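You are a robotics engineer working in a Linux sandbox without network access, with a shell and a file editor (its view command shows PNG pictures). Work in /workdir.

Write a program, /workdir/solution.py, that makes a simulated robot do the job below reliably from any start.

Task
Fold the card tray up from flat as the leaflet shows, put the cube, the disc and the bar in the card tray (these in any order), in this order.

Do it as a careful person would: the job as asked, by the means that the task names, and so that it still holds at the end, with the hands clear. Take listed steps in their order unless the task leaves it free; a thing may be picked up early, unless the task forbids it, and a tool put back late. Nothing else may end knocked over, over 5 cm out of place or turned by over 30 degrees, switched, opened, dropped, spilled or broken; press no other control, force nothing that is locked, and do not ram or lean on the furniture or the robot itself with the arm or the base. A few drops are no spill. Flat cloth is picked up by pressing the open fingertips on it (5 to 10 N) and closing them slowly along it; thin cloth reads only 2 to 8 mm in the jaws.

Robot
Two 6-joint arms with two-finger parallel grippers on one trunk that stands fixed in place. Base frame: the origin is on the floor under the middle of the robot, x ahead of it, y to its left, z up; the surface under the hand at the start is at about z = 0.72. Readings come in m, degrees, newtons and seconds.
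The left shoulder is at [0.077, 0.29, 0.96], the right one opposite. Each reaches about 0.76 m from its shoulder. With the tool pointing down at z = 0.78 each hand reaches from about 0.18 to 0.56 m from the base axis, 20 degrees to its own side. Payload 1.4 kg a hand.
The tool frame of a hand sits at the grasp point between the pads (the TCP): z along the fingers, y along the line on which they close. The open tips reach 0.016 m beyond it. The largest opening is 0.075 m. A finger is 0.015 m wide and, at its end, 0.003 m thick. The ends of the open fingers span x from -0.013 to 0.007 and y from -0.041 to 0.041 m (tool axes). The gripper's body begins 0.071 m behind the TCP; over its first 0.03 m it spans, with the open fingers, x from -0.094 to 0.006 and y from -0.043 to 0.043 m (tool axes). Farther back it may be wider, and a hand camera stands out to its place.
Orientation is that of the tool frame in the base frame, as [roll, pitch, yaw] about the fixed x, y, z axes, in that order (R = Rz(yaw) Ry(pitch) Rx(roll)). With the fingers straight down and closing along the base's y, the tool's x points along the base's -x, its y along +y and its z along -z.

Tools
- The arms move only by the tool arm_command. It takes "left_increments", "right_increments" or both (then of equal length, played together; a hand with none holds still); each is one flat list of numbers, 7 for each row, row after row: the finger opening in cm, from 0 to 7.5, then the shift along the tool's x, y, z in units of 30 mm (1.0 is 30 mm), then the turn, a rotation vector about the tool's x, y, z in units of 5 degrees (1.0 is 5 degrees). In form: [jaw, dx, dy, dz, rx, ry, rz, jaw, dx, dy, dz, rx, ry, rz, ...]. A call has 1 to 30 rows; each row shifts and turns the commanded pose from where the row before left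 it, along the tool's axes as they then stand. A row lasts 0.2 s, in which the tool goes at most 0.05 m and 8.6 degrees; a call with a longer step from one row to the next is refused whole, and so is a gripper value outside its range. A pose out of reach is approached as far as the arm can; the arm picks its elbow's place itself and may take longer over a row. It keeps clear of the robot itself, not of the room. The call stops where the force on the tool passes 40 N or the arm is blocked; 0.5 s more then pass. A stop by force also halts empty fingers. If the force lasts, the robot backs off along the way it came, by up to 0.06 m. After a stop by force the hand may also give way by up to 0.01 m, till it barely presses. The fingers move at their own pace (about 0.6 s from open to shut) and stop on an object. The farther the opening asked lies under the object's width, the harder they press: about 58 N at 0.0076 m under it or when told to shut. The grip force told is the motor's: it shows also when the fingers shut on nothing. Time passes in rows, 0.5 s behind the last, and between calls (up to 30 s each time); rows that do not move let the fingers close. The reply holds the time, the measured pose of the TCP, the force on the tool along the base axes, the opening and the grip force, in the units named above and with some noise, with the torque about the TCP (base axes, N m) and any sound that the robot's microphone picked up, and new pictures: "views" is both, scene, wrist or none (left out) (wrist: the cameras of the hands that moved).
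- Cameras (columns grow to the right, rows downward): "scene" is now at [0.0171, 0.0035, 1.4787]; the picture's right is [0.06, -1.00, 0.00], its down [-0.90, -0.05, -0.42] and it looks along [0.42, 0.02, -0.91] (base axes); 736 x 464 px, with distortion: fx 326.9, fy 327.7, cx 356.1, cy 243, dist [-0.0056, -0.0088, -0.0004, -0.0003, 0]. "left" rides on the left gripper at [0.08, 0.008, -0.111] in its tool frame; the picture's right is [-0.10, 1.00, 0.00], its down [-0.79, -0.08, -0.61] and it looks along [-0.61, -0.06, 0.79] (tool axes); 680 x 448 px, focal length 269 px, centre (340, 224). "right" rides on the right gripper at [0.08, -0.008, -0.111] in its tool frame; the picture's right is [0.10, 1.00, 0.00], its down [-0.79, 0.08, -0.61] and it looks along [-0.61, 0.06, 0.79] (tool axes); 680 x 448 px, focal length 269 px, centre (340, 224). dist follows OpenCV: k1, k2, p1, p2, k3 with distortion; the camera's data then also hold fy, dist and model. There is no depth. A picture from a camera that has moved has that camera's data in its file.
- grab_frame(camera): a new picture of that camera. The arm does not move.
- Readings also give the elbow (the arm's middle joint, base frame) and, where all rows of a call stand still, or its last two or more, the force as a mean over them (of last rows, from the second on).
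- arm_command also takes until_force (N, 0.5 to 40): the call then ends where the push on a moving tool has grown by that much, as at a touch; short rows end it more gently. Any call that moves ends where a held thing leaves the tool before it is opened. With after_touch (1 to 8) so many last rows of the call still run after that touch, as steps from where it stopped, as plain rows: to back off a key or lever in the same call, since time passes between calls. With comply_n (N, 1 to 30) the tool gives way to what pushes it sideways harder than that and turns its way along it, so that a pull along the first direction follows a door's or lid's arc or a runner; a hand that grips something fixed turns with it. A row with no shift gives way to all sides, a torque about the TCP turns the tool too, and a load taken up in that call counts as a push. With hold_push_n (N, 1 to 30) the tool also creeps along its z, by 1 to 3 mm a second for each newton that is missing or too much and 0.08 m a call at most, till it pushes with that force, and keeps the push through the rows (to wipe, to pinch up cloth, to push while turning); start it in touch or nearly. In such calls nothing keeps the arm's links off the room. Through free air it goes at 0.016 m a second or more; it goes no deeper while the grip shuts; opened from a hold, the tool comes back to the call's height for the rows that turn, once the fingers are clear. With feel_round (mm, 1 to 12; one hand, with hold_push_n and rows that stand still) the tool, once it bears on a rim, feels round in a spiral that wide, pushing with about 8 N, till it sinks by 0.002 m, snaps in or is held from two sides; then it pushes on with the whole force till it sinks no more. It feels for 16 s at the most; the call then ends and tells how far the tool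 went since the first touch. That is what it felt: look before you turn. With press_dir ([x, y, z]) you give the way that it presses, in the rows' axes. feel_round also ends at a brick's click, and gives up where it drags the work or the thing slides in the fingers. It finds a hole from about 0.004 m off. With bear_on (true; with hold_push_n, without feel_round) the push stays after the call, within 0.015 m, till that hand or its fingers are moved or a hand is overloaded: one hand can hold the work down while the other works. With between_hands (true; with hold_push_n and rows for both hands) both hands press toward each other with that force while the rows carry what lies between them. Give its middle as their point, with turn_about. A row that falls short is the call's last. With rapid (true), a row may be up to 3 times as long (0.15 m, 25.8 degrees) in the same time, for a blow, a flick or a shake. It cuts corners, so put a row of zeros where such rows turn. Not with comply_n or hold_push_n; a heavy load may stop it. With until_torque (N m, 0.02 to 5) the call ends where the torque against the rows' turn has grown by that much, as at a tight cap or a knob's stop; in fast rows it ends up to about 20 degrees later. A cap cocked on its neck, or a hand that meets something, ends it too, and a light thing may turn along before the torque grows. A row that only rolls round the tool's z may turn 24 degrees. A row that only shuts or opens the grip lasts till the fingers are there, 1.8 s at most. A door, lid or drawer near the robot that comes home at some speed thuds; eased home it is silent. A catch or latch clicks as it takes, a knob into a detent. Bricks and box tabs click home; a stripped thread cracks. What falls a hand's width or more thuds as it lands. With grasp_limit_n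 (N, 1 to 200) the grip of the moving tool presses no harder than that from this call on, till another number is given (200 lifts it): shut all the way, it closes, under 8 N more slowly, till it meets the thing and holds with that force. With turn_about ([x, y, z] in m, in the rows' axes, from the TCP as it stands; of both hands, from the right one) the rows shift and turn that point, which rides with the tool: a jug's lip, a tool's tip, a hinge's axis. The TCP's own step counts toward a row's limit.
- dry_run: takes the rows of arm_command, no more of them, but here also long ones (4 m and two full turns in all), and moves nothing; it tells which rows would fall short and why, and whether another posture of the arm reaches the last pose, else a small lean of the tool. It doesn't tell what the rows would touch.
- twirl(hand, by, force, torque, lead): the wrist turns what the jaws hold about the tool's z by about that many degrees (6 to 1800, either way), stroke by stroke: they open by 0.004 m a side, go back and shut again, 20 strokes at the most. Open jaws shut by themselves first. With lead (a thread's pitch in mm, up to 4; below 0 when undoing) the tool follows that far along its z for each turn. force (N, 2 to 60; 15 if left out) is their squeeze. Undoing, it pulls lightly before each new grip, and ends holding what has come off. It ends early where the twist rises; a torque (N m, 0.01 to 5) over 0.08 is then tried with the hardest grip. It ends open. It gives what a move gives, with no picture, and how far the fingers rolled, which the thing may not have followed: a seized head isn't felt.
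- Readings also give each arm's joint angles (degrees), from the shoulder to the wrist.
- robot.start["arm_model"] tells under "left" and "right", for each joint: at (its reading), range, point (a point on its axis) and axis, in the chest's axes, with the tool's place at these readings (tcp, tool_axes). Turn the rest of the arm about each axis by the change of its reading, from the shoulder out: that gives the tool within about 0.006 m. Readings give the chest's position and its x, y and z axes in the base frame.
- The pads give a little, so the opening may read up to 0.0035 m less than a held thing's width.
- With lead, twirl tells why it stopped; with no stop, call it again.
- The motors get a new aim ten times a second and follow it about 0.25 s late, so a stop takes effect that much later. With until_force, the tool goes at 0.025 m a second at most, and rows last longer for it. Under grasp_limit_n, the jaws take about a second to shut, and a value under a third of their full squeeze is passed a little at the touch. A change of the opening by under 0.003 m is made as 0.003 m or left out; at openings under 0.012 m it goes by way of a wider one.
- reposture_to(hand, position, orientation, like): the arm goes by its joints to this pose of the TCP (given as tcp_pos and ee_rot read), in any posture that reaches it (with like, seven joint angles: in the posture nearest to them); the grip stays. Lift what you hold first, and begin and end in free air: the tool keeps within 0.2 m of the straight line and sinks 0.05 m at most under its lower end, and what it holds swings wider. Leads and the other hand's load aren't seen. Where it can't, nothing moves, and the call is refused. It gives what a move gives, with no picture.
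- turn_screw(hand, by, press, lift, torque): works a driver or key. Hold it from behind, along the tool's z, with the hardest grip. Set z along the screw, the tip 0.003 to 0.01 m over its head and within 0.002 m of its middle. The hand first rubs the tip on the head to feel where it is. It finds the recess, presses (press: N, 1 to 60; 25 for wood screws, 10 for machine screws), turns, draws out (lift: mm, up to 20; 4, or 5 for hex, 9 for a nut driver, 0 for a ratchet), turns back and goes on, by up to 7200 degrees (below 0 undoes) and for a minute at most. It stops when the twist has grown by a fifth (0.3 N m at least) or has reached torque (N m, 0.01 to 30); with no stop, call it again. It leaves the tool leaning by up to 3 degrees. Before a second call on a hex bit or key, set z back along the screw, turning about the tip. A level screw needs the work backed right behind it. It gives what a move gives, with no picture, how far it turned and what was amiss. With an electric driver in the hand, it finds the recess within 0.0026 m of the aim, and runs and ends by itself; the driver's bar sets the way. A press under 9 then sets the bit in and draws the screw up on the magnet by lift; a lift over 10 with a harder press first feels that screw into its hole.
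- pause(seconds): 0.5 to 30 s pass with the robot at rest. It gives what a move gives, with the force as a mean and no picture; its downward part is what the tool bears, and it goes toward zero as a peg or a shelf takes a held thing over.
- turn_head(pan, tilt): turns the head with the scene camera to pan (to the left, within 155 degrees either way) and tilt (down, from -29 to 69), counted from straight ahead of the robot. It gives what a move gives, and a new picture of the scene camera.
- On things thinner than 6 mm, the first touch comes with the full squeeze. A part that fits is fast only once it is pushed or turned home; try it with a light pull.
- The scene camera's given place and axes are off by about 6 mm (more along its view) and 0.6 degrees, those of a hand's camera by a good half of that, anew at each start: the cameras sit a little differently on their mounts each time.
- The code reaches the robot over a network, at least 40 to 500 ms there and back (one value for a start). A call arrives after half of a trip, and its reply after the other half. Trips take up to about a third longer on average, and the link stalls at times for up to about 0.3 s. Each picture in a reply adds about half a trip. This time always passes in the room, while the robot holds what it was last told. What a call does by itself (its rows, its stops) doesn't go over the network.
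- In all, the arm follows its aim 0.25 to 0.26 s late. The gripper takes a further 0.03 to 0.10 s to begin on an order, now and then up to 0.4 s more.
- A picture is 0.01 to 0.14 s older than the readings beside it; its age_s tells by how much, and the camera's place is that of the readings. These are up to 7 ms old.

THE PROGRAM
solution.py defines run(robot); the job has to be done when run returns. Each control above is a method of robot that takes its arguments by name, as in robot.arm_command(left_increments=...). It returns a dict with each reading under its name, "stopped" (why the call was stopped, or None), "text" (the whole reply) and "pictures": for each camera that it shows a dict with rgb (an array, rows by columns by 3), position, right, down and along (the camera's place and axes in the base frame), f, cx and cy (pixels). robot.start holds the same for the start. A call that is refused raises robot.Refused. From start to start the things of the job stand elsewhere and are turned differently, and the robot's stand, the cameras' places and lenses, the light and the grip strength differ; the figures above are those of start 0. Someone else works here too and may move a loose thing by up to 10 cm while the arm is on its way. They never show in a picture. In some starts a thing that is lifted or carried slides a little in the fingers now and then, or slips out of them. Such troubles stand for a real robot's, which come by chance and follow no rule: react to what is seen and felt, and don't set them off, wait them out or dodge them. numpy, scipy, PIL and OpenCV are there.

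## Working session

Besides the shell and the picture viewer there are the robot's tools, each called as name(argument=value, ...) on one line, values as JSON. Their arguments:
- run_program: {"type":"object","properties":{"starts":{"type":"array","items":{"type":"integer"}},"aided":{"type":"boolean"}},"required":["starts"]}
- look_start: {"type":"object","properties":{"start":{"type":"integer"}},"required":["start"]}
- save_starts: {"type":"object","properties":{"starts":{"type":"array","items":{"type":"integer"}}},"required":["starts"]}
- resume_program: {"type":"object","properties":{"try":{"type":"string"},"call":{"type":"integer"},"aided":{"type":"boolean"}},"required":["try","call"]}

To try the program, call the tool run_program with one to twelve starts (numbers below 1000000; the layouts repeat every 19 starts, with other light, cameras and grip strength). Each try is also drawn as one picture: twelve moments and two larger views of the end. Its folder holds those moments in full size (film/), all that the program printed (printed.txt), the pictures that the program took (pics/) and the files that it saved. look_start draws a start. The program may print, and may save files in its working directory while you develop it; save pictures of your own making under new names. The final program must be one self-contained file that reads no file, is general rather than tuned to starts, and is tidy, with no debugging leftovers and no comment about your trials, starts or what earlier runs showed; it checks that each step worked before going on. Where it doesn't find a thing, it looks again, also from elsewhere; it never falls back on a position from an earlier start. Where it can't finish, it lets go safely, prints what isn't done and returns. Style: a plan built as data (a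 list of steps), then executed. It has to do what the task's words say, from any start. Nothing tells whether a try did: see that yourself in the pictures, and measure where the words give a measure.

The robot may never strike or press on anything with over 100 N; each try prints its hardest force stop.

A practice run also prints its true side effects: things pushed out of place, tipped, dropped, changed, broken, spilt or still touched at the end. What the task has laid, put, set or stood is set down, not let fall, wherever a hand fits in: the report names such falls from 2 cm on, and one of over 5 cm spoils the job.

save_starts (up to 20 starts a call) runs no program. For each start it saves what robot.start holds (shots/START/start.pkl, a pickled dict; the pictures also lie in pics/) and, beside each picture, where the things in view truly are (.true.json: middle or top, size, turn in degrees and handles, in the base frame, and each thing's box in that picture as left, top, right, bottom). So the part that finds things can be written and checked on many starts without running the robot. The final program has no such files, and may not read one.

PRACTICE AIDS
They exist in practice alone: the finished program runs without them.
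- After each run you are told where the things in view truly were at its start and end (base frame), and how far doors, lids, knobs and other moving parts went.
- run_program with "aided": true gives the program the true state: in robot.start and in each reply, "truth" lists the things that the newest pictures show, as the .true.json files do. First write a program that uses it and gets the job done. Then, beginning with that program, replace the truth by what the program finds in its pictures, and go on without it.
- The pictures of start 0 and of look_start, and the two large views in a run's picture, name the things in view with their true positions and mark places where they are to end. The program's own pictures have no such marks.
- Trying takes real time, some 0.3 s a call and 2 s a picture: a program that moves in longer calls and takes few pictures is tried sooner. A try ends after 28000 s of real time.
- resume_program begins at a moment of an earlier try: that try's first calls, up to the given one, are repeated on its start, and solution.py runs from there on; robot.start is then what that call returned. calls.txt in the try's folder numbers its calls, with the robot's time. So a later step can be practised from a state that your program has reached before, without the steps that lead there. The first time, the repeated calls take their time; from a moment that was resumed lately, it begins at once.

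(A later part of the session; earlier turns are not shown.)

```bash
cd /workdir/dev; cat f4_arm.py f5_move.py
```

```text
# ---------------------------------------------------------------------------------------------------- the arms

OPEN = 75.0
TIP = np.array([0.005, 0.0, 0.016])                 # between the points of the fingers, in tool axes
# Balls (x, y, z, radius) that cover the left hand, in tool axes: the finger on its +y side, shut, and its body.
FINGER = np.array([(0.001, 0.003, 0.011, 0.004), (-0.005, 0.006, -0.004, 0.009), (-0.015, 0.008, -0.025, 0.016),
                   (-0.027, 0.008, -0.046, 0.022)])
BODY = np.array([(0.087, 0.008, -0.122, 0.019), (0.045, 0, -0.125, 0.014), (-0.044, 0, -0.09, 0.04),
                 (-0.044, 0, -0.13, 0.04), (-0.044, 0, -0.18, 0.04),
                 *[(x, y, -0.066, 0.012) for x in (-0.005, -0.045, -0.085) for y in (-0.053, 0.053)]])
WRIST = np.array([(0, 0, -0.071, 0.05), (-0.067, 0, 0, 0.038)])
RADII = np.concatenate([FINGER[:, 3], FINGER[:, 3], BODY[:, 3], WRIST[:, 3], [0.045] * 3])
FINGERS = 2 * len(FINGER)
SWING = {'left': (-90, 4), 'right': (-45, 90)}      # the arms stay in front of the robot
PARKED = {'left': np.array([-10.0, -22, 122, 68, 90, 0]), 'right': np.array([-25.0, -22, 122, 68, 90, 0])}


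class Chain:
    """The six joints of an arm, sized from the model that the robot gives. Takes one pose or arrays of them."""
    USED = [0, 1, 3, 4, 5, 6]

    def __init__(self, start, hand):
        model, chest = start['arm_model'][hand], UP * round(start['chest position'][2], 3)
        sense = np.array([np.sign(model['axis'][0][2]), 1, 1, 1, 1, 1])
        q = np.array(model['at'])[self.USED] * sense
        self.range = np.sort(np.array(model['range'])[self.USED] * sense[:, None])
        self.range[0] = SWING[hand]
        points = np.array(model['point'])[self.USED] + chest
        self.foot = np.array([*points[0, :2], points[1, 2]])
        shoulder, elbow, wrist, centre = (points[1:5] - self.foot) @ rz(q[0])
        self.out, self.upper, self.fore = shoulder[0], norm(elbow - shoulder), norm(wrist - elbow)
        self.bend = atan2(*(wrist - elbow)[::2]) - q[1] - q[2]
        self.drop, self.hand = (centre - wrist) @ ry(q[1:4].sum())[:, 2], np.zeros(3)
        self.hand = np.array(model['tool_axes']) @ (model['tcp'] + chest - self.forward(q)[0])

    def forward(self, q):
        """The TCP, the tool's axes, the places of shoulder, elbow, wrist and wrist centre, and the wrist's axes."""
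        q = np.moveaxis(q, -1, 0)
        swing = rz(q[0])
        places = [self.foot + self.out * swing[..., 0]]
        for length, angle in ((self.upper, q[1]), (self.fore, q[1] + q[2] + self.bend), (self.drop, q[1:4].sum(0))):
            link = swing @ ry(angle)
            places.append(places[-1] + length * link[..., 2])
        R = link @ rx(q[4] - 90) @ rz(q[5])
        return places[-1] + R @ self.hand, R, np.stack(places, -2), link

    def inverse(self, p, R):
        """The joint angles for a pose, and a measure of the reach that is left (below 0: out of reach)."""
        centre = p - R @ self.hand - self.foot
        swing = atan2(centre[..., 1], centre[..., 0])
        M = rz(-swing) @ R
        pitch = atan2(M[..., 0, 2], M[..., 2, 2]) % 360
        r = norm(centre[..., :2]) - self.out - self.drop * sin(pitch)
        z = centre[..., 2] - self.drop * cos(pitch)
        stretch = (r * r + z * z - self.upper ** 2 - self.fore ** 2) / (2 * self.upper * self.fore)
        elbow = np.degrees(np.arccos(np.clip(stretch, -1, 1)))
        lift = atan2(r, z) - atan2(self.fore * sin(elbow), self.upper + self.fore * cos(elbow))
        q = np.stack([swing, lift, elbow - self.bend, pitch - lift - elbow + self.bend,
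                      np.degrees(np.arccos(np.clip(M[..., 1, 2], -1, 1))), atan2(M[..., 1, 0], M[..., 1, 1])], -1)
        return q, (1 - stretch) * 120

    def sag_torques(self, q):
        """What the arm's weight puts on its second to fifth joint."""
        _, R, places, link = self.forward(q)
        centres = np.concatenate([(places[..., 1:, :] + places[..., :-1, :]) / 2,
                                  places[..., 3:, :] + 0.11 * R[..., None, :, 2]], -2)
        borne = np.triu(np.ones((4, 4))) * (15, 10, 8, 7)
        levers = borne @ centres - borne.sum(1)[:, None] * places
        axes = link.swapaxes(-1, -2)[..., [1, 1, 1, 0], :]
        return axes[..., 1] * levers[..., 0] - axes[..., 0] * levers[..., 1]


class Arm:
    """Turns an arm's readings into true poses, and true poses into aims.

    Its errors are the joints' offsets, the shift and tilt of its foot, the sag of four joints, and the shift and turn of
    its camera.
    """
    USUAL = np.concatenate([np.zeros(11), [0.04, 0.08, 0.5, 0.5], np.zeros(6)])
    SPREAD = np.array([1.5] * 3 + [2.5] * 3 + [0.005] * 3 + [0.8] * 2 + [0.04, 0.08, 0.4, 0.5] + [0.004] * 3 + [0.35] * 3)

    def __init__(self, start, hand):
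        self.hand, self.chain, self.errors, self.neighbour = hand, Chain(start, hand), self.USUAL, None
        self.body = BODY[:, :3] * (1, 1 if hand == 'left' else -1, 1)
        self.read(start)
        self.halt()
        self.jaw, self.tally = min(self.width, OPEN), np.zeros(101)
        self.lens = self.view(start['pictures'][hand]).mount

    def read(self, reply):
        R = Rotation.from_euler('xyz', reply[f'{self.hand}_ee_rot'], degrees=True).as_matrix()
        self.q = self.chain.inverse(np.array(reply[f'{self.hand}_tcp_pos']), R)[0]
        self.push, self.grip = reply[f'{self.hand}_ft_force'][2], reply[f'{self.hand}_grip_force']
        self.width = reply[f'{self.hand}_gripper_width'] * 1000

    def halt(self):
        """Notes that the robot holds the arm where it is. What it is told otherwise is the aim, plus slack and lead."""
        self.aim = self.told = self.q
        self.slack = self.lead = np.zeros(6)

    def joint_errors(self, errors, torques):
        return errors[:6] + (errors[11:15] * torques) @ np.eye(6)[1:5]

    def true(self, q, errors=None, torques=None):
        """What the chain gives, where it truly is at these joint readings."""
        errors = self.errors if errors is None else errors
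        bent = self.joint_errors(errors, self.chain.sag_torques(q) if torques is None else torques)
        p, R, places, link = self.chain.forward(q + bent)
        tilt, foot = rot([*errors[9:11], 0]), self.chain.foot
        return (p - foot) @ tilt.T + foot + errors[6:9], tilt @ R, (places - foot) @ tilt.T + foot + errors[6:9], tilt @ link

    def solve(self, p, R):
        """The joint aims for true poses of the TCP, and the degrees that they have to spare."""
        tilt, foot = rot([*self.errors[9:11], 0]), self.chain.foot
        q, spare = self.chain.inverse((p - foot - self.errors[6:9]) @ tilt + foot, tilt.T @ R)
        q = q - self.joint_errors(self.errors, self.chain.sag_torques(q))
        return q, np.minimum(spare, self.spare(q))

    def spare(self, q):
        return np.minimum(q - self.chain.range[:, 0], self.chain.range[:, 1] - q).min(-1)

    def tip(self, q):
        p, R = self.true(q)[:2]
        return p + R @ TIP, R

    def balls(self, q, jaw):
        """The centres of the balls that cover hand and forearm."""
        p, R, places, link = self.true(q)
        finger = FINGER[:, :3] + np.multiply.outer(jaw, [(0, 0.0005, 0)])
        hand = [p[..., None, :] + part @ R.swapaxes(-1, -2) for part in (finger, finger * (1, -1, 1), self.body)]
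        wrist = places[..., 3:, :] + WRIST[:, :3] @ link.swapaxes(-1, -2)
        forearm = np.array([(3, 0), (2, 1), (1, 2)]) / 3 @ places[..., 1:3, :]
        return np.concatenate([*hand, wrist, forearm], -2)

    def parking_box(self):
        """The room that the robot keeps free around this hand when it is parked."""
        balls, radii = self.balls(PARKED[self.hand], OPEN)[:-3], RADII[:-3, None] + 0.015
        low, high = (balls - radii).min(0), (balls + radii).max(0)
        return Box((low + high) / 2, np.eye(3), (high - low) / 2)

    def room(self, q, jaw, boxes, others=None):
        """How many mm the arm keeps from the robot, from boxes and from the other arm's balls; 0 if it meets the table."""
        balls = self.balls(q, jaw)
        gaps = [(balls[..., FINGERS:, 2] - RADII[FINGERS:]).min(-1) > TABLE - 0.001]
        gaps += [(box.distance(balls) - RADII).min(-1) - 0.01 for box in (SHELF, *SHOULDERS)]
        gaps += [(box.distance(balls) - RADII).min(-1) for box in boxes]
        if others is not None:
            gaps.append((norm(balls[..., None, :] - others[..., None, :, :]) - RADII - RADII[:, None]).min((-1, -2)) - 0.012)
        return np.min(gaps, 0) * 1000

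    def view(self, picture):
        """A view of the hand's camera, from where that camera truly is."""
        view, (p, R) = View(picture, self.tally), self.chain.forward(self.q)[:2]
        view.q, view.torques, view.width = self.q, self.chain.sag_torques(self.q), self.width
        view.mount = R.T @ (view.pos - p), R.T @ view.R
        view.pos, view.R = self.camera(view, self.errors)
        return view

    @staticmethod
    def mount(view, errors):
        return view.mount[0] + errors[15:18], rot(errors[18:21]) @ view.mount[1]

    def camera(self, view, errors):
        p, R = self.true(view.q, errors, view.torques)[:2]
        pos, axes = self.mount(view, errors)
        return p + R @ pos, R @ axes

    def fingertips(self, view, errors):
        """Where the hand's camera should see the points of the fingers."""
        points = np.array([TIP + (0, side * (view.width / 2000 + 0.0025), 0) for side in SIGNS])
        return view.project(points, *self.mount(view, errors))


class Head:
    """The scene camera. Its errors are a shift and a turn."""
    USUAL, SPREAD = np.zeros(6), np.array([0.005, 0.005, 0.008, 0.5, 0.5, 0.5])

    def __init__(self):
        self.errors, self.tally = self.USUAL, np.zeros(101)

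    def view(self, picture):
        view = View(picture, self.tally)
        view.mount = view.pos, view.R
        view.pos, view.R = self.camera(view, self.errors)
        return view

    @staticmethod
    def camera(view, errors):
        return view.mount[0] + errors[:3], rot(errors[3:]) @ view.mount[1]


def calibrate(edges, tips, tray):
    """Fits the errors of arms and head, and the blank's place, to what the cameras saw.

    Takes edges (carrier, view, trace) and fingertips (arm, view, pixels). Gives the blank, and how many pixels the edges
    of each view still miss it by.
    """
    carriers = list(dict.fromkeys(carrier for carrier, _, _ in edges))
    ends = np.cumsum([3] + [len(carrier.USUAL) for carrier in carriers])

    def unpack(x):
        shift, *parts = np.split(x, ends[:-1])
        return {c: c.USUAL + c.SPREAD * part for c, part in zip(carriers, parts)}, tray.changed(shift * (0.02, 0.02, 2))

    def edge_misses(errors, moved):
        points = moved.points()
        return [((view.project(weights @ points, *carrier.camera(view, errors[carrier])) - seen) * normals).sum(1)
                for carrier, view, (weights, seen, normals, _) in edges]

    def misses(x):
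        errors, moved = unpack(x)
        fingers = [5 * (arm.fingertips(view, errors[arm]) - seen).ravel() for arm, view, seen in tips if arm in errors]
        outlines = [5 * m / (1 + m * m / 4) ** 0.25 / len(m) ** 0.5 for m in edge_misses(errors, moved)]
        return np.concatenate(outlines + fingers + [x])

    errors, moved = unpack(least_squares(misses, np.zeros(ends[-1]), method='lm', max_nfev=14 * ends[-1], ftol=1e-4).x)
    for carrier in carriers:
        carrier.errors = errors[carrier]
    return moved, np.array([np.median(np.abs(m)) for m in edge_misses(errors, moved)])


# ---------------------------------------------------------------------------------------------------- moving

FIRM = 200                                          # the grip without a limit
FRICTION = np.array([0.07, 0.22, 0.12, 0.42, 0.4, 0.5])     # the degrees by which the joints trail what they are told
STIFFNESS = 2.5                                     # N for each mm that a hand is aimed below what it bears on


@dataclass
class Stop:
    """A waypoint in a thing's frame."""
    place: tuple                # of the point between the fingertips
    R: np.ndarray               # the tool's axes
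    gap: float                  # the opening, in mm
    finger: int = 0             # with 1 or -1, place is that of the fingertip on this side
    pace: float = 22            # mm for each row on the way here; a degree counts as 3 mm
    rest: int = 0               # rows that stand still here
    grip: float = 0             # the fingers shut with this force; gap is then only what is expected
    squeeze: float = 0          # or they close in steps until they press with this force, and then stay as they are
    press: float = 0            # the hand bears down with this force
    wait: float = 0             # seconds to stay here
    settle: bool = False        # the hand is brought exactly here, in free air
    centre: bool = False        # the stops that follow shift to where the shut fingers have found the card
    until_click: bool = False   # left out once the tabs have clicked

    def tcp(self):
        return self.place - self.R @ (TIP * 1000 + (0, self.finger * (self.gap / 2 + 1), 0))

    def moved(self, shift, R):
        return replace(self, place=R @ self.place + shift, R=R @ self.R)


def placed(stops, frame):
    """The TCP's places and axes in the world at these stops; for an array of frames, a row of them for each."""
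    return frame.world([stop.tcp() for stop in stops]), frame.R[..., None, :, :] @ np.array([stop.R for stop in stops])


class Hands:
    """Moves the arms, one at a time, and takes pictures."""

    def __init__(self, robot):
        self.robot, self.heard, self.mover = robot, [], None
        self.arms = [Arm(robot.start, hand) for hand in HANDS]
        self.cameras = {'scene': Head(), **dict(zip(HANDS, self.arms))}
        for arm in self.arms:
            self.other(arm).neighbour = arm.parking_box()

    def other(self, arm):
        return self.arms[arm is self.arms[0]]

    def call(self, control, **arguments):
        try:
            reply = getattr(self.robot, control)(**arguments)
        except self.robot.Refused as refusal:
            raise Trouble(str(refusal))
        if 'left_tcp_pos' in reply:
            for arm in self.arms:
                arm.read(reply)
        self.heard += ['click'] * reply['text'].count('click')
        return reply

    def view(self, camera):
        """A new picture, without what the arms hide."""
        view = self.cameras[camera].view(self.call('grab_frame', camera=camera)['pictures'][camera])
        view.hide_shelf()
        for arm in self.arms:
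            view.hide(arm.balls(arm.q, arm.width), RADII + 0.003)
        return view

    def halt(self, arm, reply):
        """Makes the robot hold an arm where a reply has read it, unless it does so already."""
        arm.halt()
        if 'now the measured one' not in reply['text']:
            with suppress(self.robot.Refused):
                self.robot.reposture_to(hand=arm.hand, position=reply[f'{arm.hand}_tcp_pos'],
                                        orientation=reply[f'{arm.hand}_ee_rot'], like=reply[f'{arm.hand}_joint angles'])

    def play(self, arm, rows, limit=FIRM, free=True, **options):
        """Plays rows of six joint aims and an opening, making up for friction if the joints are free to follow.

        Fingers that are not told to grip may lose touch on the way.
        """
        self.mover = arm
        while len(rows):
            chunk, rows = rows[:30], rows[30:]
            slacks = list(accumulate(np.diff(chunk[:, :6], axis=0, prepend=[arm.aim]), initial=arm.slack,
                                     func=lambda slack, step: np.clip(slack + step * free, -FRICTION, FRICTION)))[1:]
            told = chunk[:, :6] + slacks + arm.lead
            p, R = arm.chain.forward(np.vstack([arm.told, told]))[:2]
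            back = R[:-1].swapaxes(1, 2)
            steps = np.column_stack([chunk[:, 6] / 10, apply(back, np.diff(p, axis=0)) / 0.03, rotvec(back @ R[1:]) / 5])
            options[f'{arm.hand}_increments'] = steps.round(6).ravel().tolist()
            reply, other = self.call('arm_command', grasp_limit_n=limit, **options), self.other(arm)
            arm.aim, arm.jaw, arm.told, arm.slack, bearing = chunk[-1, :6], chunk[-1, 6], told[-1], slacks[-1], other.aim
            for halted in self.arms if reply['stopped'] else [arm] if 'out of reach' in reply['text'] else []:
                self.halt(halted, reply)
            slipped = re.search(r'row (\d+).*left the tool', reply['stopped'] or '')
            if slipped and arm.jaw:
                self.play(other, np.array([[*bearing, other.jaw]]))
                self.mover, rows = arm, np.vstack([chunk[int(slipped[1]) - 1:], rows])
            elif arm.aim is arm.q:
                raise Trouble(f'the {arm.hand} arm was held up: {reply["stopped"] or "out of reach"}')

    def line(self, arm, start, p, R, stop):
        """The rows from an earlier row straight to a pose of the TCP."""
        (p0, R0), jaw = arm.true(np.array(start[:6]))[:2], start[6] or stop.gap
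        turning = rotvec(R @ R0.T)
        count = int(1 + max(max(1000 * norm(p - p0), 3 * norm(turning)) / stop.pace, norm(turning) / 6.5))
        share = np.minimum(np.arange(1, count + stop.rest + 1) / count, 1)[:, None]
        q, spare = arm.solve(p0 + share * (p - p0), Rotation.from_rotvec(share * turning, degrees=True).as_matrix() @ R0)
        if spare.min() < -3:
            raise Trouble(f'the {arm.hand} hand cannot reach')
        return np.hstack([q, (jaw + share * (stop.gap - jaw) * (not stop.squeeze)) * (not stop.grip)])

    def settle(self, arm):
        """Leads the joints by what they fall short of their aims."""
        for _ in range(3):
            if norm(arm.tip(arm.q)[0] - arm.tip(arm.aim)[0]) > 0.0015:
                arm.lead = np.clip(arm.lead + 0.8 * (arm.aim - arm.q), -2.5, 2.5)
                self.play(arm, np.tile([*arm.aim, arm.jaw], (3, 1)))

    def bear(self, arm, p, R, stop, sink):
        """Aims deeper or less deep below a pose until the hand presses as it should; gives that depth."""
        stiffness = STIFFNESS
        for _ in range(6):
            missing = stop.press - arm.push
            if abs(missing) > 3:
                sink += np.clip(missing / stiffness, -5, 5) / 1000
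                rows = self.line(arm, [*arm.aim, arm.jaw], p - UP * sink, R, replace(stop, rest=0))
                self.play(arm, rows, stop.grip or FIRM, free=False)
                stiffness *= 1.6 if missing * (stop.press - arm.push) < 0 else 1
        return sink

    def follow(self, arm, frame, stops):
        """Goes from stop to stop in straight lines, in as few calls as what is to be felt and done there allows."""
        rows, sink, shift = [], 0.0, 0.0
        for before, stop, following, p, R in zip(stops[:1] + stops, stops, stops[1:] + [None], *placed(stops, frame)):
            if stop.until_click and len(self.heard) > 1:
                continue
            p = p + shift
            rows.append(self.line(arm, rows[-1][-1] if rows else [*arm.aim, arm.jaw], p - UP * sink * (stop.press > 0), R, stop))
            if following and stop.grip <= min(before.grip, following.grip) and not (stop.press or stop.wait or stop.settle):
                continue
            self.play(arm, np.concatenate(rows), stop.grip or FIRM)
            rows = []
            for _ in range(3):
                if stop.grip > before.grip and arm.grip < 2:        # the fingers are still on their way
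                    self.play(arm, np.tile([*arm.aim, 0], (3, 1)), stop.grip)
            if stop.grip and stop.gap and not stop.gap * 0.3 < arm.width < stop.gap + 8:
                raise Trouble(f'the {arm.hand} hand does not hold what it should')
            if stop.settle:
                self.settle(arm)
            if stop.press:
                sink = self.bear(arm, p, R, stop, sink)
            while stop.squeeze > before.squeeze and arm.jaw > stop.gap + (2 if arm.grip > stop.squeeze else -4):
                self.play(arm, np.array([[*arm.aim, arm.jaw - 3.2]]))
            if stop.wait:
                self.call('pause', seconds=stop.wait)
            if stop.centre:
                shift = shift + R[:, 1] * (R[:, 1] @ (arm.tip(arm.q)[0] - arm.tip(arm.aim)[0]))

    def travel(self, arm, goal, jaw, boxes):
        """Goes by the joints to an aim, by way of another where something is in the way."""
        other = self.other(arm)
        room = partial(arm.room, jaw=max(jaw, arm.width), boxes=boxes + [TOP], others=other.balls(other.q, other.width))
        share = np.linspace(0, 1, 16)[:, None]
        wanted = np.minimum(20, np.concatenate([room(arm.aim) - 2 + 40 * share, room(goal) - 2 + 40 * share[::-1]])[:, 0])
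        detours = np.random.default_rng(0).normal(size=(400, 6)) * np.linspace(0, 1, 400)[:, None] * (30, 30, 30, 30, 15, 40)
        for via in (arm.aim + goal) / 2 + detours:
            way = np.concatenate([arm.aim + share * (via - arm.aim), via + share * (goal - via)])
            if arm.spare(via) > min(3, arm.spare(arm.aim)) and np.all(room(way) >= wanted):
                break
        else:
            raise Trouble(f'the {arm.hand} arm finds no free way')
        p, R = arm.chain.forward(way)[:2]
        lengths = np.maximum(norm(np.diff(p, axis=0)) / 0.035, norm(rotvec(R[:-1].swapaxes(1, 2) @ R[1:])) / 6.5)
        lengths = np.maximum(lengths, np.abs(np.diff(way, axis=0)).max(1) / 6)
        marks = np.cumsum(np.r_[0, lengths + 1e-9])
        steps = np.r_[np.linspace(0, marks[-1], int(marks[-1]) + 2)[1:], marks[-1], marks[-1]]
        self.play(arm, np.column_stack([*[np.interp(steps, marks, joint) for joint in way.T], np.full(len(steps), jaw)]))
        if norm(arm.true(arm.q)[0] - arm.true(goal)[0]) > 0.025:
            raise Trouble(f'the {arm.hand} arm did not get there')

    def withdraw(self, arm):
        """Sets down what a hand may hold, opens it a little and draws it back out of the work."""
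        here, R = arm.tip(arm.q)
        if arm.jaw == 0 and arm.width > 1.5:
            with suppress(Trouble):
                below = here * (1, 1, 0) + UP * TABLE - R @ TIP
                self.play(arm, self.line(arm, [*arm.aim, 0], below, R, Stop(here, R, 0, pace=4, grip=FIRM)), until_force=8)
            here, R = arm.tip(arm.q)
        loose = Stop(WORLD.local(here), R, np.clip(arm.width + 14, 30, OPEN), rest=4)
        self.follow(arm, WORLD, [loose])
        for way in (-R[:, 2], UP, unit(UP - R[:, 2] + unit(arm.chain.foot - here))) if loose.place[2] < 120 else ():
            with suppress(Trouble):
                clear = replace(loose, place=loose.place + way * (130 - loose.place[2]), pace=12, rest=0)
                return self.follow(arm, WORLD, [clear])
```

```bash
cd /workdir/dev; cat f6_folds.py f7_plan.py
```

```text
# ---------------------------------------------------------------------------------------------------- the folds
# Each fold is a list of stops in the tray's frame; those at an end are written for the end at +x.
# A crease springs back to about 0.6 of the angle that it is held at, so each is taken well past square.

SQUARE = 82                                         # a wall that rests at this angle is creased enough
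CLOSED = 75                                         # an end rests above this angle only if its tabs hold it


def on_wall(side, x, radius, angle):
    return np.array([x, side * (SIDE + radius * cos(angle)), CARD / 2 + radius * sin(angle)])


def along_wall(side, angle, axes):
    """The tool's axes with the fingers parallel to a long wall at this angle."""
    return rx(side * (angle - 90)) @ axes


def pinch_stops(side, x, y, axes):
    """Makes stops for the inner fingertip at a place on the base, with the hand rolled inward."""
    inner = -side * int(np.sign(axes[1, 1]))
    return lambda z, roll, gap, **more: Stop((x, side * y, z), rx(side * roll) @ axes, gap, inner, **more)


def pry(side, angle, x, axes):
    """Pins the base with one fingertip, pinches the wall's edge with the other and rolls the hand."""
    at, near = (pinch_stops(side, x, SIDE - y, axes) for y in (11, 8))
    wide, sure = WALL * cos(angle) + 18, np.interp(angle, (3, 11), (15, 27))
    rolls = [*np.linspace(-3, sure, 2 + int(sure / 10)), sure + 4, sure + 8]
    return [at(85, -3, wide), at(12 + angle, -3, wide, pace=14, rest=1, settle=True), at(-3, -3, wide, pace=4, press=25),
            *[near(-3, roll, wide - 12, pace=7, press=25, squeeze=10, wait=12 * (roll >= sure)) for roll in rolls],
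            near(1, rolls[-1], 72, rest=3), at(15, rolls[-1], 72), at(85, 0, 72)]


def erect(side, angle, x, axes):
    """Slides a finger under the pried wall, grips its faces and turns it over."""
    scoop, outer = np.clip(angle + 35, 59, 85), side * int(np.sign(axes[1, 1]))
    under = np.maximum(on_wall(side, x, 25, angle) + (0, side * 21 * sin(scoop), 1.5 - 21 * cos(scoop)), (-np.inf, -np.inf, 3))
    beside, R = under + (0, side * 10, 0), along_wall(side, scoop, axes)

    def at(radius, angle, gap=CARD, **more):
        return Stop(on_wall(side, x, radius, angle), along_wall(side, angle, axes), gap, **more)

    return [Stop(beside - 95 * R[:, 2], R, 40, outer), Stop(beside + 4 * UP, R, 40, outer, pace=12, rest=1, settle=True),
            Stop(under, R, 20, outer, pace=4, rest=1), at(25, scoop, grip=FIRM, pace=4, rest=3),
            *[at(31, a, grip=FIRM, pace=15, press=10, wait=15 * (a == 122)) for a in (90, 106, 122, 98, 74)],
            at(31, 74, 40, rest=3), at(90, 74, 40)]


def take_wall(side, angle, x, axes):
    """The stops above a standing wall, around it and gripping it."""
    around = Stop(on_wall(side, x, 26, angle), along_wall(side, angle, axes), 36, pace=12)
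    return (replace(around, place=on_wall(side, x, 95, angle), pace=22), replace(around, rest=1, settle=True),
            replace(around, gap=CARD, grip=FIRM, rest=4))


def crease(side, angle, x, axes, angles=(98, 114, 130, 146, 126, 106)):
    """Grips the standing wall and holds it far over for a while."""
    def at(radius, angle, gap=CARD, **more):
        return Stop(on_wall(side, x, radius, angle), along_wall(side, angle, axes), gap, **more)

    return [*take_wall(side, angle, x, axes), *[at(23, a, grip=FIRM, pace=15, wait=30 * (a > 140)) for a in (*angles, 87)],
            at(24, 87, 40, rest=3), at(90, 87, 40)]


def straighten(side, angle, x, axes):
    """Brings back a creased wall that has been pushed outward."""
    return crease(side, angle, x, axes, (96, 96))


def pitch(side, angle, x, axes):
    """Stands the tray on its end panel, which bends that panel's crease, and sets it down again."""
    (above, around, gripping), hinge = take_wall(side, angle, x, axes), np.array([END_CREASES['outer'], 0, 0])
    tipped = [replace(gripping.moved(hinge - ry(tip) @ hinge + UP * tip / 40, ry(tip)), rest=int(tip in (0, 68)))
              for tip in (17, 34, 51, 68, 51, 34, 17, 0)]
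    return [above, around, gripping, *tipped, replace(around, rest=3, settle=False), above]


def swing_ear(side, wall, angle, heading, tilt):
    """Grips an ear lightly and swings it in about its crease."""
    radius = 44 if heading else 38

    def at(angle, gap=CARD, z=28, lean=88, **more):
        upright = rx(side * (lean - 90))
        place = upright @ (radius * cos(angle), -side * radius * sin(angle), z) + (EAR, side * SIDE, CARD / 2)
        return Stop(place, upright @ tool(heading - side * max(angle, 8), tilt), gap, **more)

    return [at(angle, 36, 100, wall), at(angle, 36, lean=wall, pace=12, rest=1, settle=True),
            at(max(angle, 8), grip=12, pace=5, rest=4),
            *[at(a, grip=12, pace=19, wait=30 * (a == 152)) for a in (*range(32, 153, 24), 132, 112, 90) if a > angle],
            at(90, 30, rest=3), at(90, 30, 100)]


def roll_over(angles, heading, tilt):
    """Raises the end panel, rolls it over the ears with the leading finger and pinches its tabs into their slots."""
    lead, outer = int(sin(heading)), angles[0]

    def at(x, z, roll, gap, finger=lead, **more):
        return Stop((x, -5 * lead, z), ry(roll) @ tool(heading, tilt), gap, finger, **more)

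    if sum(angles[1:]) < 45:
        behind = 116 + 112 * cos(outer)
        stops = [at(behind, 130, 20, 12), at(behind, 111 * sin(outer) - 30, 20, 12, pace=15, rest=1, settle=True)]
        stops += [at(102 + 109 * cos(a), 111 * sin(a) - np.interp(a, (30, 90), (30, 20)), 20, 12, pace=9)
                  for a in np.linspace(outer, 90, 5)]
        stops += [at(92, 91, 20, 40, pace=6), at(83, 89, 20, 40, pace=5), at(75, 84, 20, 40, pace=5), at(69, 77, 20, 40, pace=5),
                  at(66, 68, 20, 46, pace=5), at(65, 59, 20, 48, pace=5)]
    else:                                           # it has sprung back: the other finger raises it, and the top is creased anew
        behind = 112 + 53 * cos(outer)
        stops = [at(behind, 110, 34, 60, -lead), at(behind, 42 * sin(outer), 34, 60, -lead, pace=12, rest=1, settle=True)]
        stops += [at(97 + 48 * cos(a), 3 + 44 * sin(a), 34, 60, -lead, pace=7) for a in np.linspace(outer, 90, 4)]
        stops += [at(97, 54, 34, 15, -lead, pace=4, rest=2), at(97, 36, 34, 15, -lead, pace=3, rest=2, wait=5),
                  at(97, 46, 34, 15, -lead, pace=4), at(97, 40, 25, 44, -lead, pace=4)]
    stops += [at(64, 50, 15, 47, pace=7), at(66, 41, 10, 44, pace=7), at(68, 24, 4, 38, pace=5), at(68, 9, 0, 34, pace=5, rest=1),
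              at(95, 13, 0, 9, 0, grip=35, pace=2.2, rest=3, wait=10, centre=True)]
    for gap in (7.8, 7, 8.4, 6, 7.5):               # a light pinch holds the tabs over their slots and draws them down
        stops += [at(95, 18, 0, 14, 0, rest=4, until_click=True), at(95, 18, 0, gap, 0, rest=4, until_click=True),
                  at(95, 5, 0, gap, 0, pace=1.3, rest=1, wait=1, until_click=True)]
    return stops + [at(95, 10, 0, 35, 0, rest=4), at(95, 85, 0, 35, 0), *lock(heading, tilt)]


def lock(heading, tilt):
    """Presses on the rolled end, in its middle and over its inner wall, so that the tabs go home."""
    def at(x, z, **more):
        return Stop((x, -3 * sin(heading), z), tool(heading, tilt), 0, grip=FIRM, **more)

    return [at(94, 95, rest=2), at(94, 66, rest=2, settle=True), at(94, 47, pace=4, rest=2, press=25), at(94, 66, pace=10),
            at(91, 66, rest=1, settle=True), at(91, 47, pace=4, rest=2, press=25), at(91, 100)]


def hold(x, heading, tilt):
    """Holds the tray down with open fingers."""
    at = partial(Stop, R=tool(heading, tilt), gap=40)
    return [at((x, 0, 130)), at((x, 0, 14), pace=15, rest=1, settle=True), at((x, 0, 2), pace=3, press=20)]


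@dataclass
class Work:
    """A piece of work on the tray, with the ways to do it in the order of preference."""
    folds: list                 # lists of stops for the working hand
    outcomes: list              # the angles that it may leave; first the wanted ones
    holds: tuple = ((),)        # lists of stops for the other hand, if that has to hold the tray
    mark: tuple = None          # the mark that it is to earn for the tray


def at_end(end, ways):
    return [[stop.moved(0, rz(90 - 90 * end)) for stop in stops] for stops in ways]


def stances(tilts, xs=(0, 30, -30, 60, -60)):
    return [(x, tool(heading, tilt)) for tilt, x, heading in product(tilts, xs, (180, 0))]


def between(tray, crease, wanted):
    """The outcomes from the wanted angle of a crease back to its present one."""
    now = tray.angles[crease]
    return [{crease: angle} for angle in np.linspace(wanted, now, 2 + int(abs(wanted - now) / 25))]


def wall_work(tray, side):
    angle, square = tray.angles['wall', side], straighten if ('square', side) in tray.marks else crease
    fold, result = (pry, angle + 13) if angle < 21 else (erect, 72) if angle < 57 else (square, 87)
    folds = [fold(side, angle, *stance) for stance in stances((5, 13, 21, 29))]
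    return Work(folds, between(tray, ('wall', side), result), mark=('square', side))


def ear_work(tray, end, side):
    ear = ('ear', end, side)
    folds = [swing_ear(side * end, tray.angles['wall', side], min(tray.angles[ear], 60), heading, tilt)
             for tilt, heading in product((10, 18, 26), (180, 0))]
    holds = [hold(-132, heading, tilt) for tilt, heading in product((24, 34), (40, -40, 10, -10, 70, -70))]
    return Work(at_end(end, folds), between(tray, ear, 90), at_end(end, holds), ear)


def pitch_work(tray, end):
    leans = (180, -20), (0, 20), (0, 32), (180, -9), (0, 44)
    folds = [pitch(side * end, tray.angles['wall', side], x, tool(*lean)) for lean, x, side in product(leans, (60, 40), SIGNS)]
    return Work(at_end(end, folds), between(tray, ('outer', end), 31))


def end_work(tray, end):
    creases = [(name, end) for name in END_CREASES]
    fold = lock if tray.angles['outer', end] > CLOSED else partial(roll_over, [tray.angles[c] for c in creases])
    folds = [fold(heading, tilt) for tilt, heading in product((12, 20, 28), (90, -90))]
    holds = [hold(-55, heading, tilt) for tilt, heading in product((29, 22), (20, -20, 0, 40, -40))]
    outcomes = [dict(zip(creases, angles)) for angles in ((90, 90, 90), (52, 56, 37), (50, 3, 3), (31, 0, 0))]
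    return Work(at_end(end, folds), outcomes, at_end(end, holds), ('locked', end))


# Each stage gives the works of its kind that can come next, the most urgent first; it is done when there are none.

def wall_stage(tray, least):
    sides = [side for side in SIGNS if tray.angles['wall', side] < least]
    sides.sort(key=lambda side: (not 4 < tray.angles['wall', side] < 57, ('square', side) in tray.marks))
    return [wall_work(tray, side) for side in sides]


def ear_stage(tray):
    return [ear_work(tray, end, side) for end, side in product(SIGNS, SIGNS)
            if ('ear', end, side) not in tray.fixed() and tray.angles['top', end] < 30]


def end_stage(tray):
    ends = [end for end in SIGNS if ('locked', end) not in tray.marks]
    return (wall_stage(tray, 79) or ear_stage(tray) or [end_work(tray, end) for end in ends if tray.angles['outer', end] > 20]
            or [pitch_work(tray, end) for end in ends])


STAGES = {'stand the long walls up': partial(wall_stage, least=57),
          'crease the long walls square': partial(wall_stage, least=SQUARE),
          'swing the ears in': ear_stage,
          'roll the ends over and lock their tabs': end_stage}


def ahead(stage, tray, work):
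    """This work and those that would follow it from its stage on, if each turns out as wanted."""
    stages = list(STAGES.values())
    while work:
        yield work
        tray = tray.changed(0, work.outcomes[0])
        tray = tray.marked(work.mark) if min(work.outcomes[0].values()) > SQUARE else tray
        work = next((work for later in stages[stages.index(stage):] for work in later(tray)), None)


# ---------------------------------------------------------------------------------------------------- the grips
# A grip is three stops in a thing's frame: above it, around or just over it, and holding it.

def pressing(x, R):
    """A hold by friction, to slide the flat blank along; it cannot turn it."""
    at = partial(Stop, R=R, gap=70)
    return at((x, 0, 75)), at((x, 0, 11), pace=12, rest=1), at((x, 0, 0), pace=4, press=14)


def tray_grips(tray):
    walls = [(side, tray.angles['wall', side]) for side in SIGNS if tray.angles['wall', side] > 50]
    holds = [take_wall(*wall, *stance)
             for stance, wall in product(stances((10, 22, 34), (0, 35, -35)) + stances((0, 15, 30, 42), (55, -55)), walls)]
    slides = [pressing(x, tool(heading, tilt)) for tilt, x, heading in product((5, 20), (0, 40, -40), range(0, 360, 45))]
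    return holds + slides * (len(walls) < 2)


def part_grip(part, heading, tilt, spin=0, along=0, play=24):
    """The more the hand leans, the higher it takes the part, so that its camera clears the table."""
    height = np.interp(tilt, (51, 56), (part.size[2] / 3 - 0.5, part.size[2] - 7))
    around = Stop(rz(heading) @ (tilt / 5 - 4, 0, 0) + (along, 0, height), tool(heading, tilt) @ rz(spin),
                  min(part.size[1] + play, OPEN), pace=10)
    return (replace(around, place=around.place + UP * 65, pace=22), replace(around, rest=1, settle=tilt < 52),
            replace(around, gap=part.size[1], grip=FIRM, rest=5))


def part_grips(part):
    askew = [0] if isinstance(part, Disc) else [0, 15, -15]
    return [part_grip(part, heading + off, tilt)
            for tilt, off, heading in product((0, 12, 24, 34, 44, 51), askew, range(0, 360, max(part.period, 30)))]


def far_grips(part):
    """Grips at the end of the arms' reach, by which a part may turn in the fingers; they only serve to fetch it nearer."""
    headings = sorted(range(0, 360, 5), key=lambda heading: abs(wrap(heading, part.period)))
    if not isinstance(part, Bar):
        return [part_grip(part, heading, tilt, play=OPEN) for tilt, heading in product((44, 51, 55), headings)]
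    leans = (44, 0, 22), (51, 0, 24), (55, 0, 26), (57, 25, 28), (57, -25, 28), (60, 25, 30), (60, -25, 30)
    return [part_grip(part, heading, tilt, spin, -along * np.sign(cos(heading)), 24 if spin else 40)
            for (tilt, spin, along), heading in product(leans, headings) if abs(wrap(heading, 180)) <= 45]


def carry(grip, start, goal, lift):
    """The stops, in the world's frame, that take a thing from one pose to another."""
    above, around, holding = grip
    if holding.press:                               # the soft arm trails its aim while it drags
        goal = goal + 0.014 * unit((goal - start) * (1, 1, 0))
    poses = np.linspace(start, goal, 2 + int(max(norm(goal[:2] - start[:2]) / 0.04, abs(goal[2] - start[2]) / 20)))

    def at(stop, pose, z=0, **more):
        return replace(stop.moved((*pose[:2] * 1000, z), rz(pose[2])), **more)

    return [*[at(stop, start) for stop in grip], *[at(holding, pose, lift, pace=13 if lift else 7, rest=0) for pose in poses],
            at(holding, goal, lift / 5, pace=13, rest=0), at(holding, goal, pace=4, rest=1),
            at(around, goal, rest=3, settle=False), at(above, goal)]


# ---------------------------------------------------------------------------------------------------- planning

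FOOTPRINT = np.concatenate([cuboid(98, 62, 0), cuboid(145, 40, 0)])      # what of the tray has to lie on the table
TRAY_AREA = np.arange(0.29, 0.52, 0.02), np.arange(-0.24, 0.07, 0.02)    # where the two hands can work on it
# Where a hand's camera may look from: the hand's heading off the arm's, its tilt and roll, and the distance.
GAZES = grid(np.arange(-100, 101, 20), np.arange(-10, 51, 10), (-20, 0, 20), (0.22, 0.28))
SIGHT = unit(np.array([-0.4, 0, 0.92]))             # a line of sight past the fingertips, in tool axes


def first(findings):
    return next(filter(None, findings), None)


def apart(poses, others):
    return norm(wrap(poses - others) * (1, 1, 0.002))


def boxes_of(things):
    return [box for thing in things for box in thing.boxes()]


def clearance(points, boxes):
    """For rows of points, how many mm each row keeps from all boxes."""
    return np.min([box.distance(points).min(-1) for box in boxes], 0) * 1000


def leeway(arm, stops, poses, boxes):
    """The joint aims for stops on a thing at each of its poses, and the least reach or room that they have to spare."""
    q, spare = arm.solve(*placed(stops, Frame(poses)))
    spare = spare.min(1)
    ok, gaps = spare > 0, np.array([stop.gap for stop in stops])
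    spare[ok] = np.minimum(spare[ok], arm.room(q[ok], gaps, boxes + [arm.neighbour]).min(1))
    return q, spare


def choose(arms, work, poses, boxes, least):
    """For each pose of the tray, the first way to do the work there: the numbers of fold, arm and hold, or -1."""
    choice, holds = np.full((len(poses), 3), -1), {}
    for (i, fold), (k, arm) in product(enumerate(work.folds), enumerate(arms)):
        left = np.flatnonzero(choice[:, 0] < 0)
        q, spare = leeway(arm, fold, poses[left], boxes)
        for j, held in enumerate(work.holds if np.any(spare > least) else []):
            both = (spare > least) & (choice[left, 0] < 0)
            if held:
                if (k, j) not in holds:
                    holds[k, j] = leeway(arms[1 - k], held, poses, boxes)
                both &= holds[k, j][1][left] > least
                others = arms[1 - k].balls(holds[k, j][0][left[both], -1:], held[-1].gap)
                both[both] = arm.room(q[both], np.array([stop.gap for stop in fold]), [], others).min(1) > 0
            choice[left[both]] = i, k, j
    return choice


def can_carry(arm, grip, start, goal, lift, boxes):
    return leeway(arm, carry(grip, start, goal, lift), WORLD.pose[None], boxes)[1][0] > 2


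def carries(arms, thing, grips, goals, costs, boxes, lifts):
    """Ways to take the thing to one of the goals, the cheapest first: the arm, grip, goal and lift."""
    start, offers = thing.frame.pose, []
    goals = np.column_stack([goals[:, :2], start[2] + wrap(goals[:, 2] - start[2])])
    costs = costs + norm(goals[:, :2] - start[:2]) * 2 + np.abs(goals[:, 2] - start[2]) / 150
    for (rank, grip), arm in product(enumerate(grips), arms):
        spare = leeway(arm, grip, start[None], boxes)[1][0]
        if spare > 3:
            fits = np.flatnonzero(np.abs(goals[:, 2] - start[2]) < (1 if grip[2].press else 360))
            spare = np.minimum(spare, leeway(arm, grip, goals[fits], boxes)[1])
            totals = costs[fits] + rank / len(grips) + np.maximum(12 - spare, 0) / 20
            offers += [(totals[k], arm, grip, goals[fits[k]]) for k in np.argsort(totals) if spare[k] > 3][:40]
    cloud = thing.cloud()
    for _, arm, grip, goal in sorted(offers, key=lambda offer: offer[0])[:400]:
        for lift in [0] if grip[2].press else lifts:
            swept = Frame(np.linspace(start, goal, 16)).world(cloud + UP * max(lift - thing.droop, 0))
            if clearance(swept[2:], boxes + [SHELF]).min() > 6 and can_carry(arm, grip, start, goal, lift, boxes):
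                yield arm, grip, goal, lift


def find_move(arms, thing, grips, goals, costs, stations, boxes, lifts, fetching=()):
    """A carry to one of the goals, or else to a station from which another carry leads there, or None."""
    direct = first(carries(arms, thing, grips, goals, costs, boxes, lifts))
    if direct:
        return direct
    onward, tried = np.full(len(stations), np.inf), [thing.frame.pose]
    for (rank, grip), arm in product(enumerate(grips), arms):
        if np.any(leeway(arm, grip, goals, boxes)[1] > 3):
            left = np.flatnonzero(np.isinf(onward))
            onward[left[leeway(arm, grip, stations[left], boxes)[1] > 10]] = 2 * rank / len(grips)
    useful = np.isfinite(onward) & (apart(stations, thing.frame.pose) > 0.04)
    moves = [carries(arms, thing, ways, stations[useful], onward[useful], boxes, (25, *lifts)) for ways in (grips, fetching)]
    for move in chain(*moves):
        if apart(move[2], tried).min() > 0.04:
            if first(carries(arms, thing.changed(move[2] - thing.frame.pose), grips, goals, costs, boxes, lifts)):
                return move
            tried.append(move[2])


def viewpoints(arm, points, boxes):
    """Joint aims from which the hand's camera looks at these points, the camera's places and the shares in view."""
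    turned, tilt, roll, distance = GAZES.T
    target = points.mean(0)
    R = tool(atan2(*(target - arm.chain.foot)[1::-1]) + turned, tilt, roll)
    eyes = target - R @ SIGHT * distance[:, None]
    q, spare = arm.solve(eyes - R @ arm.lens[0], R)
    right, down, along = np.moveaxis((points - eyes[:, None]) @ (R @ arm.lens[1]), -1, 0)
    seen = ((np.abs(right) < 1.2 * along) & (down > -0.8 * along) & (down < 0.15 * along)).mean(1)
    ok = (spare > 8) & (arm.room(q, OPEN, boxes + [TOP]) > 30)
    return q[ok], eyes[ok], seen[ok]
```

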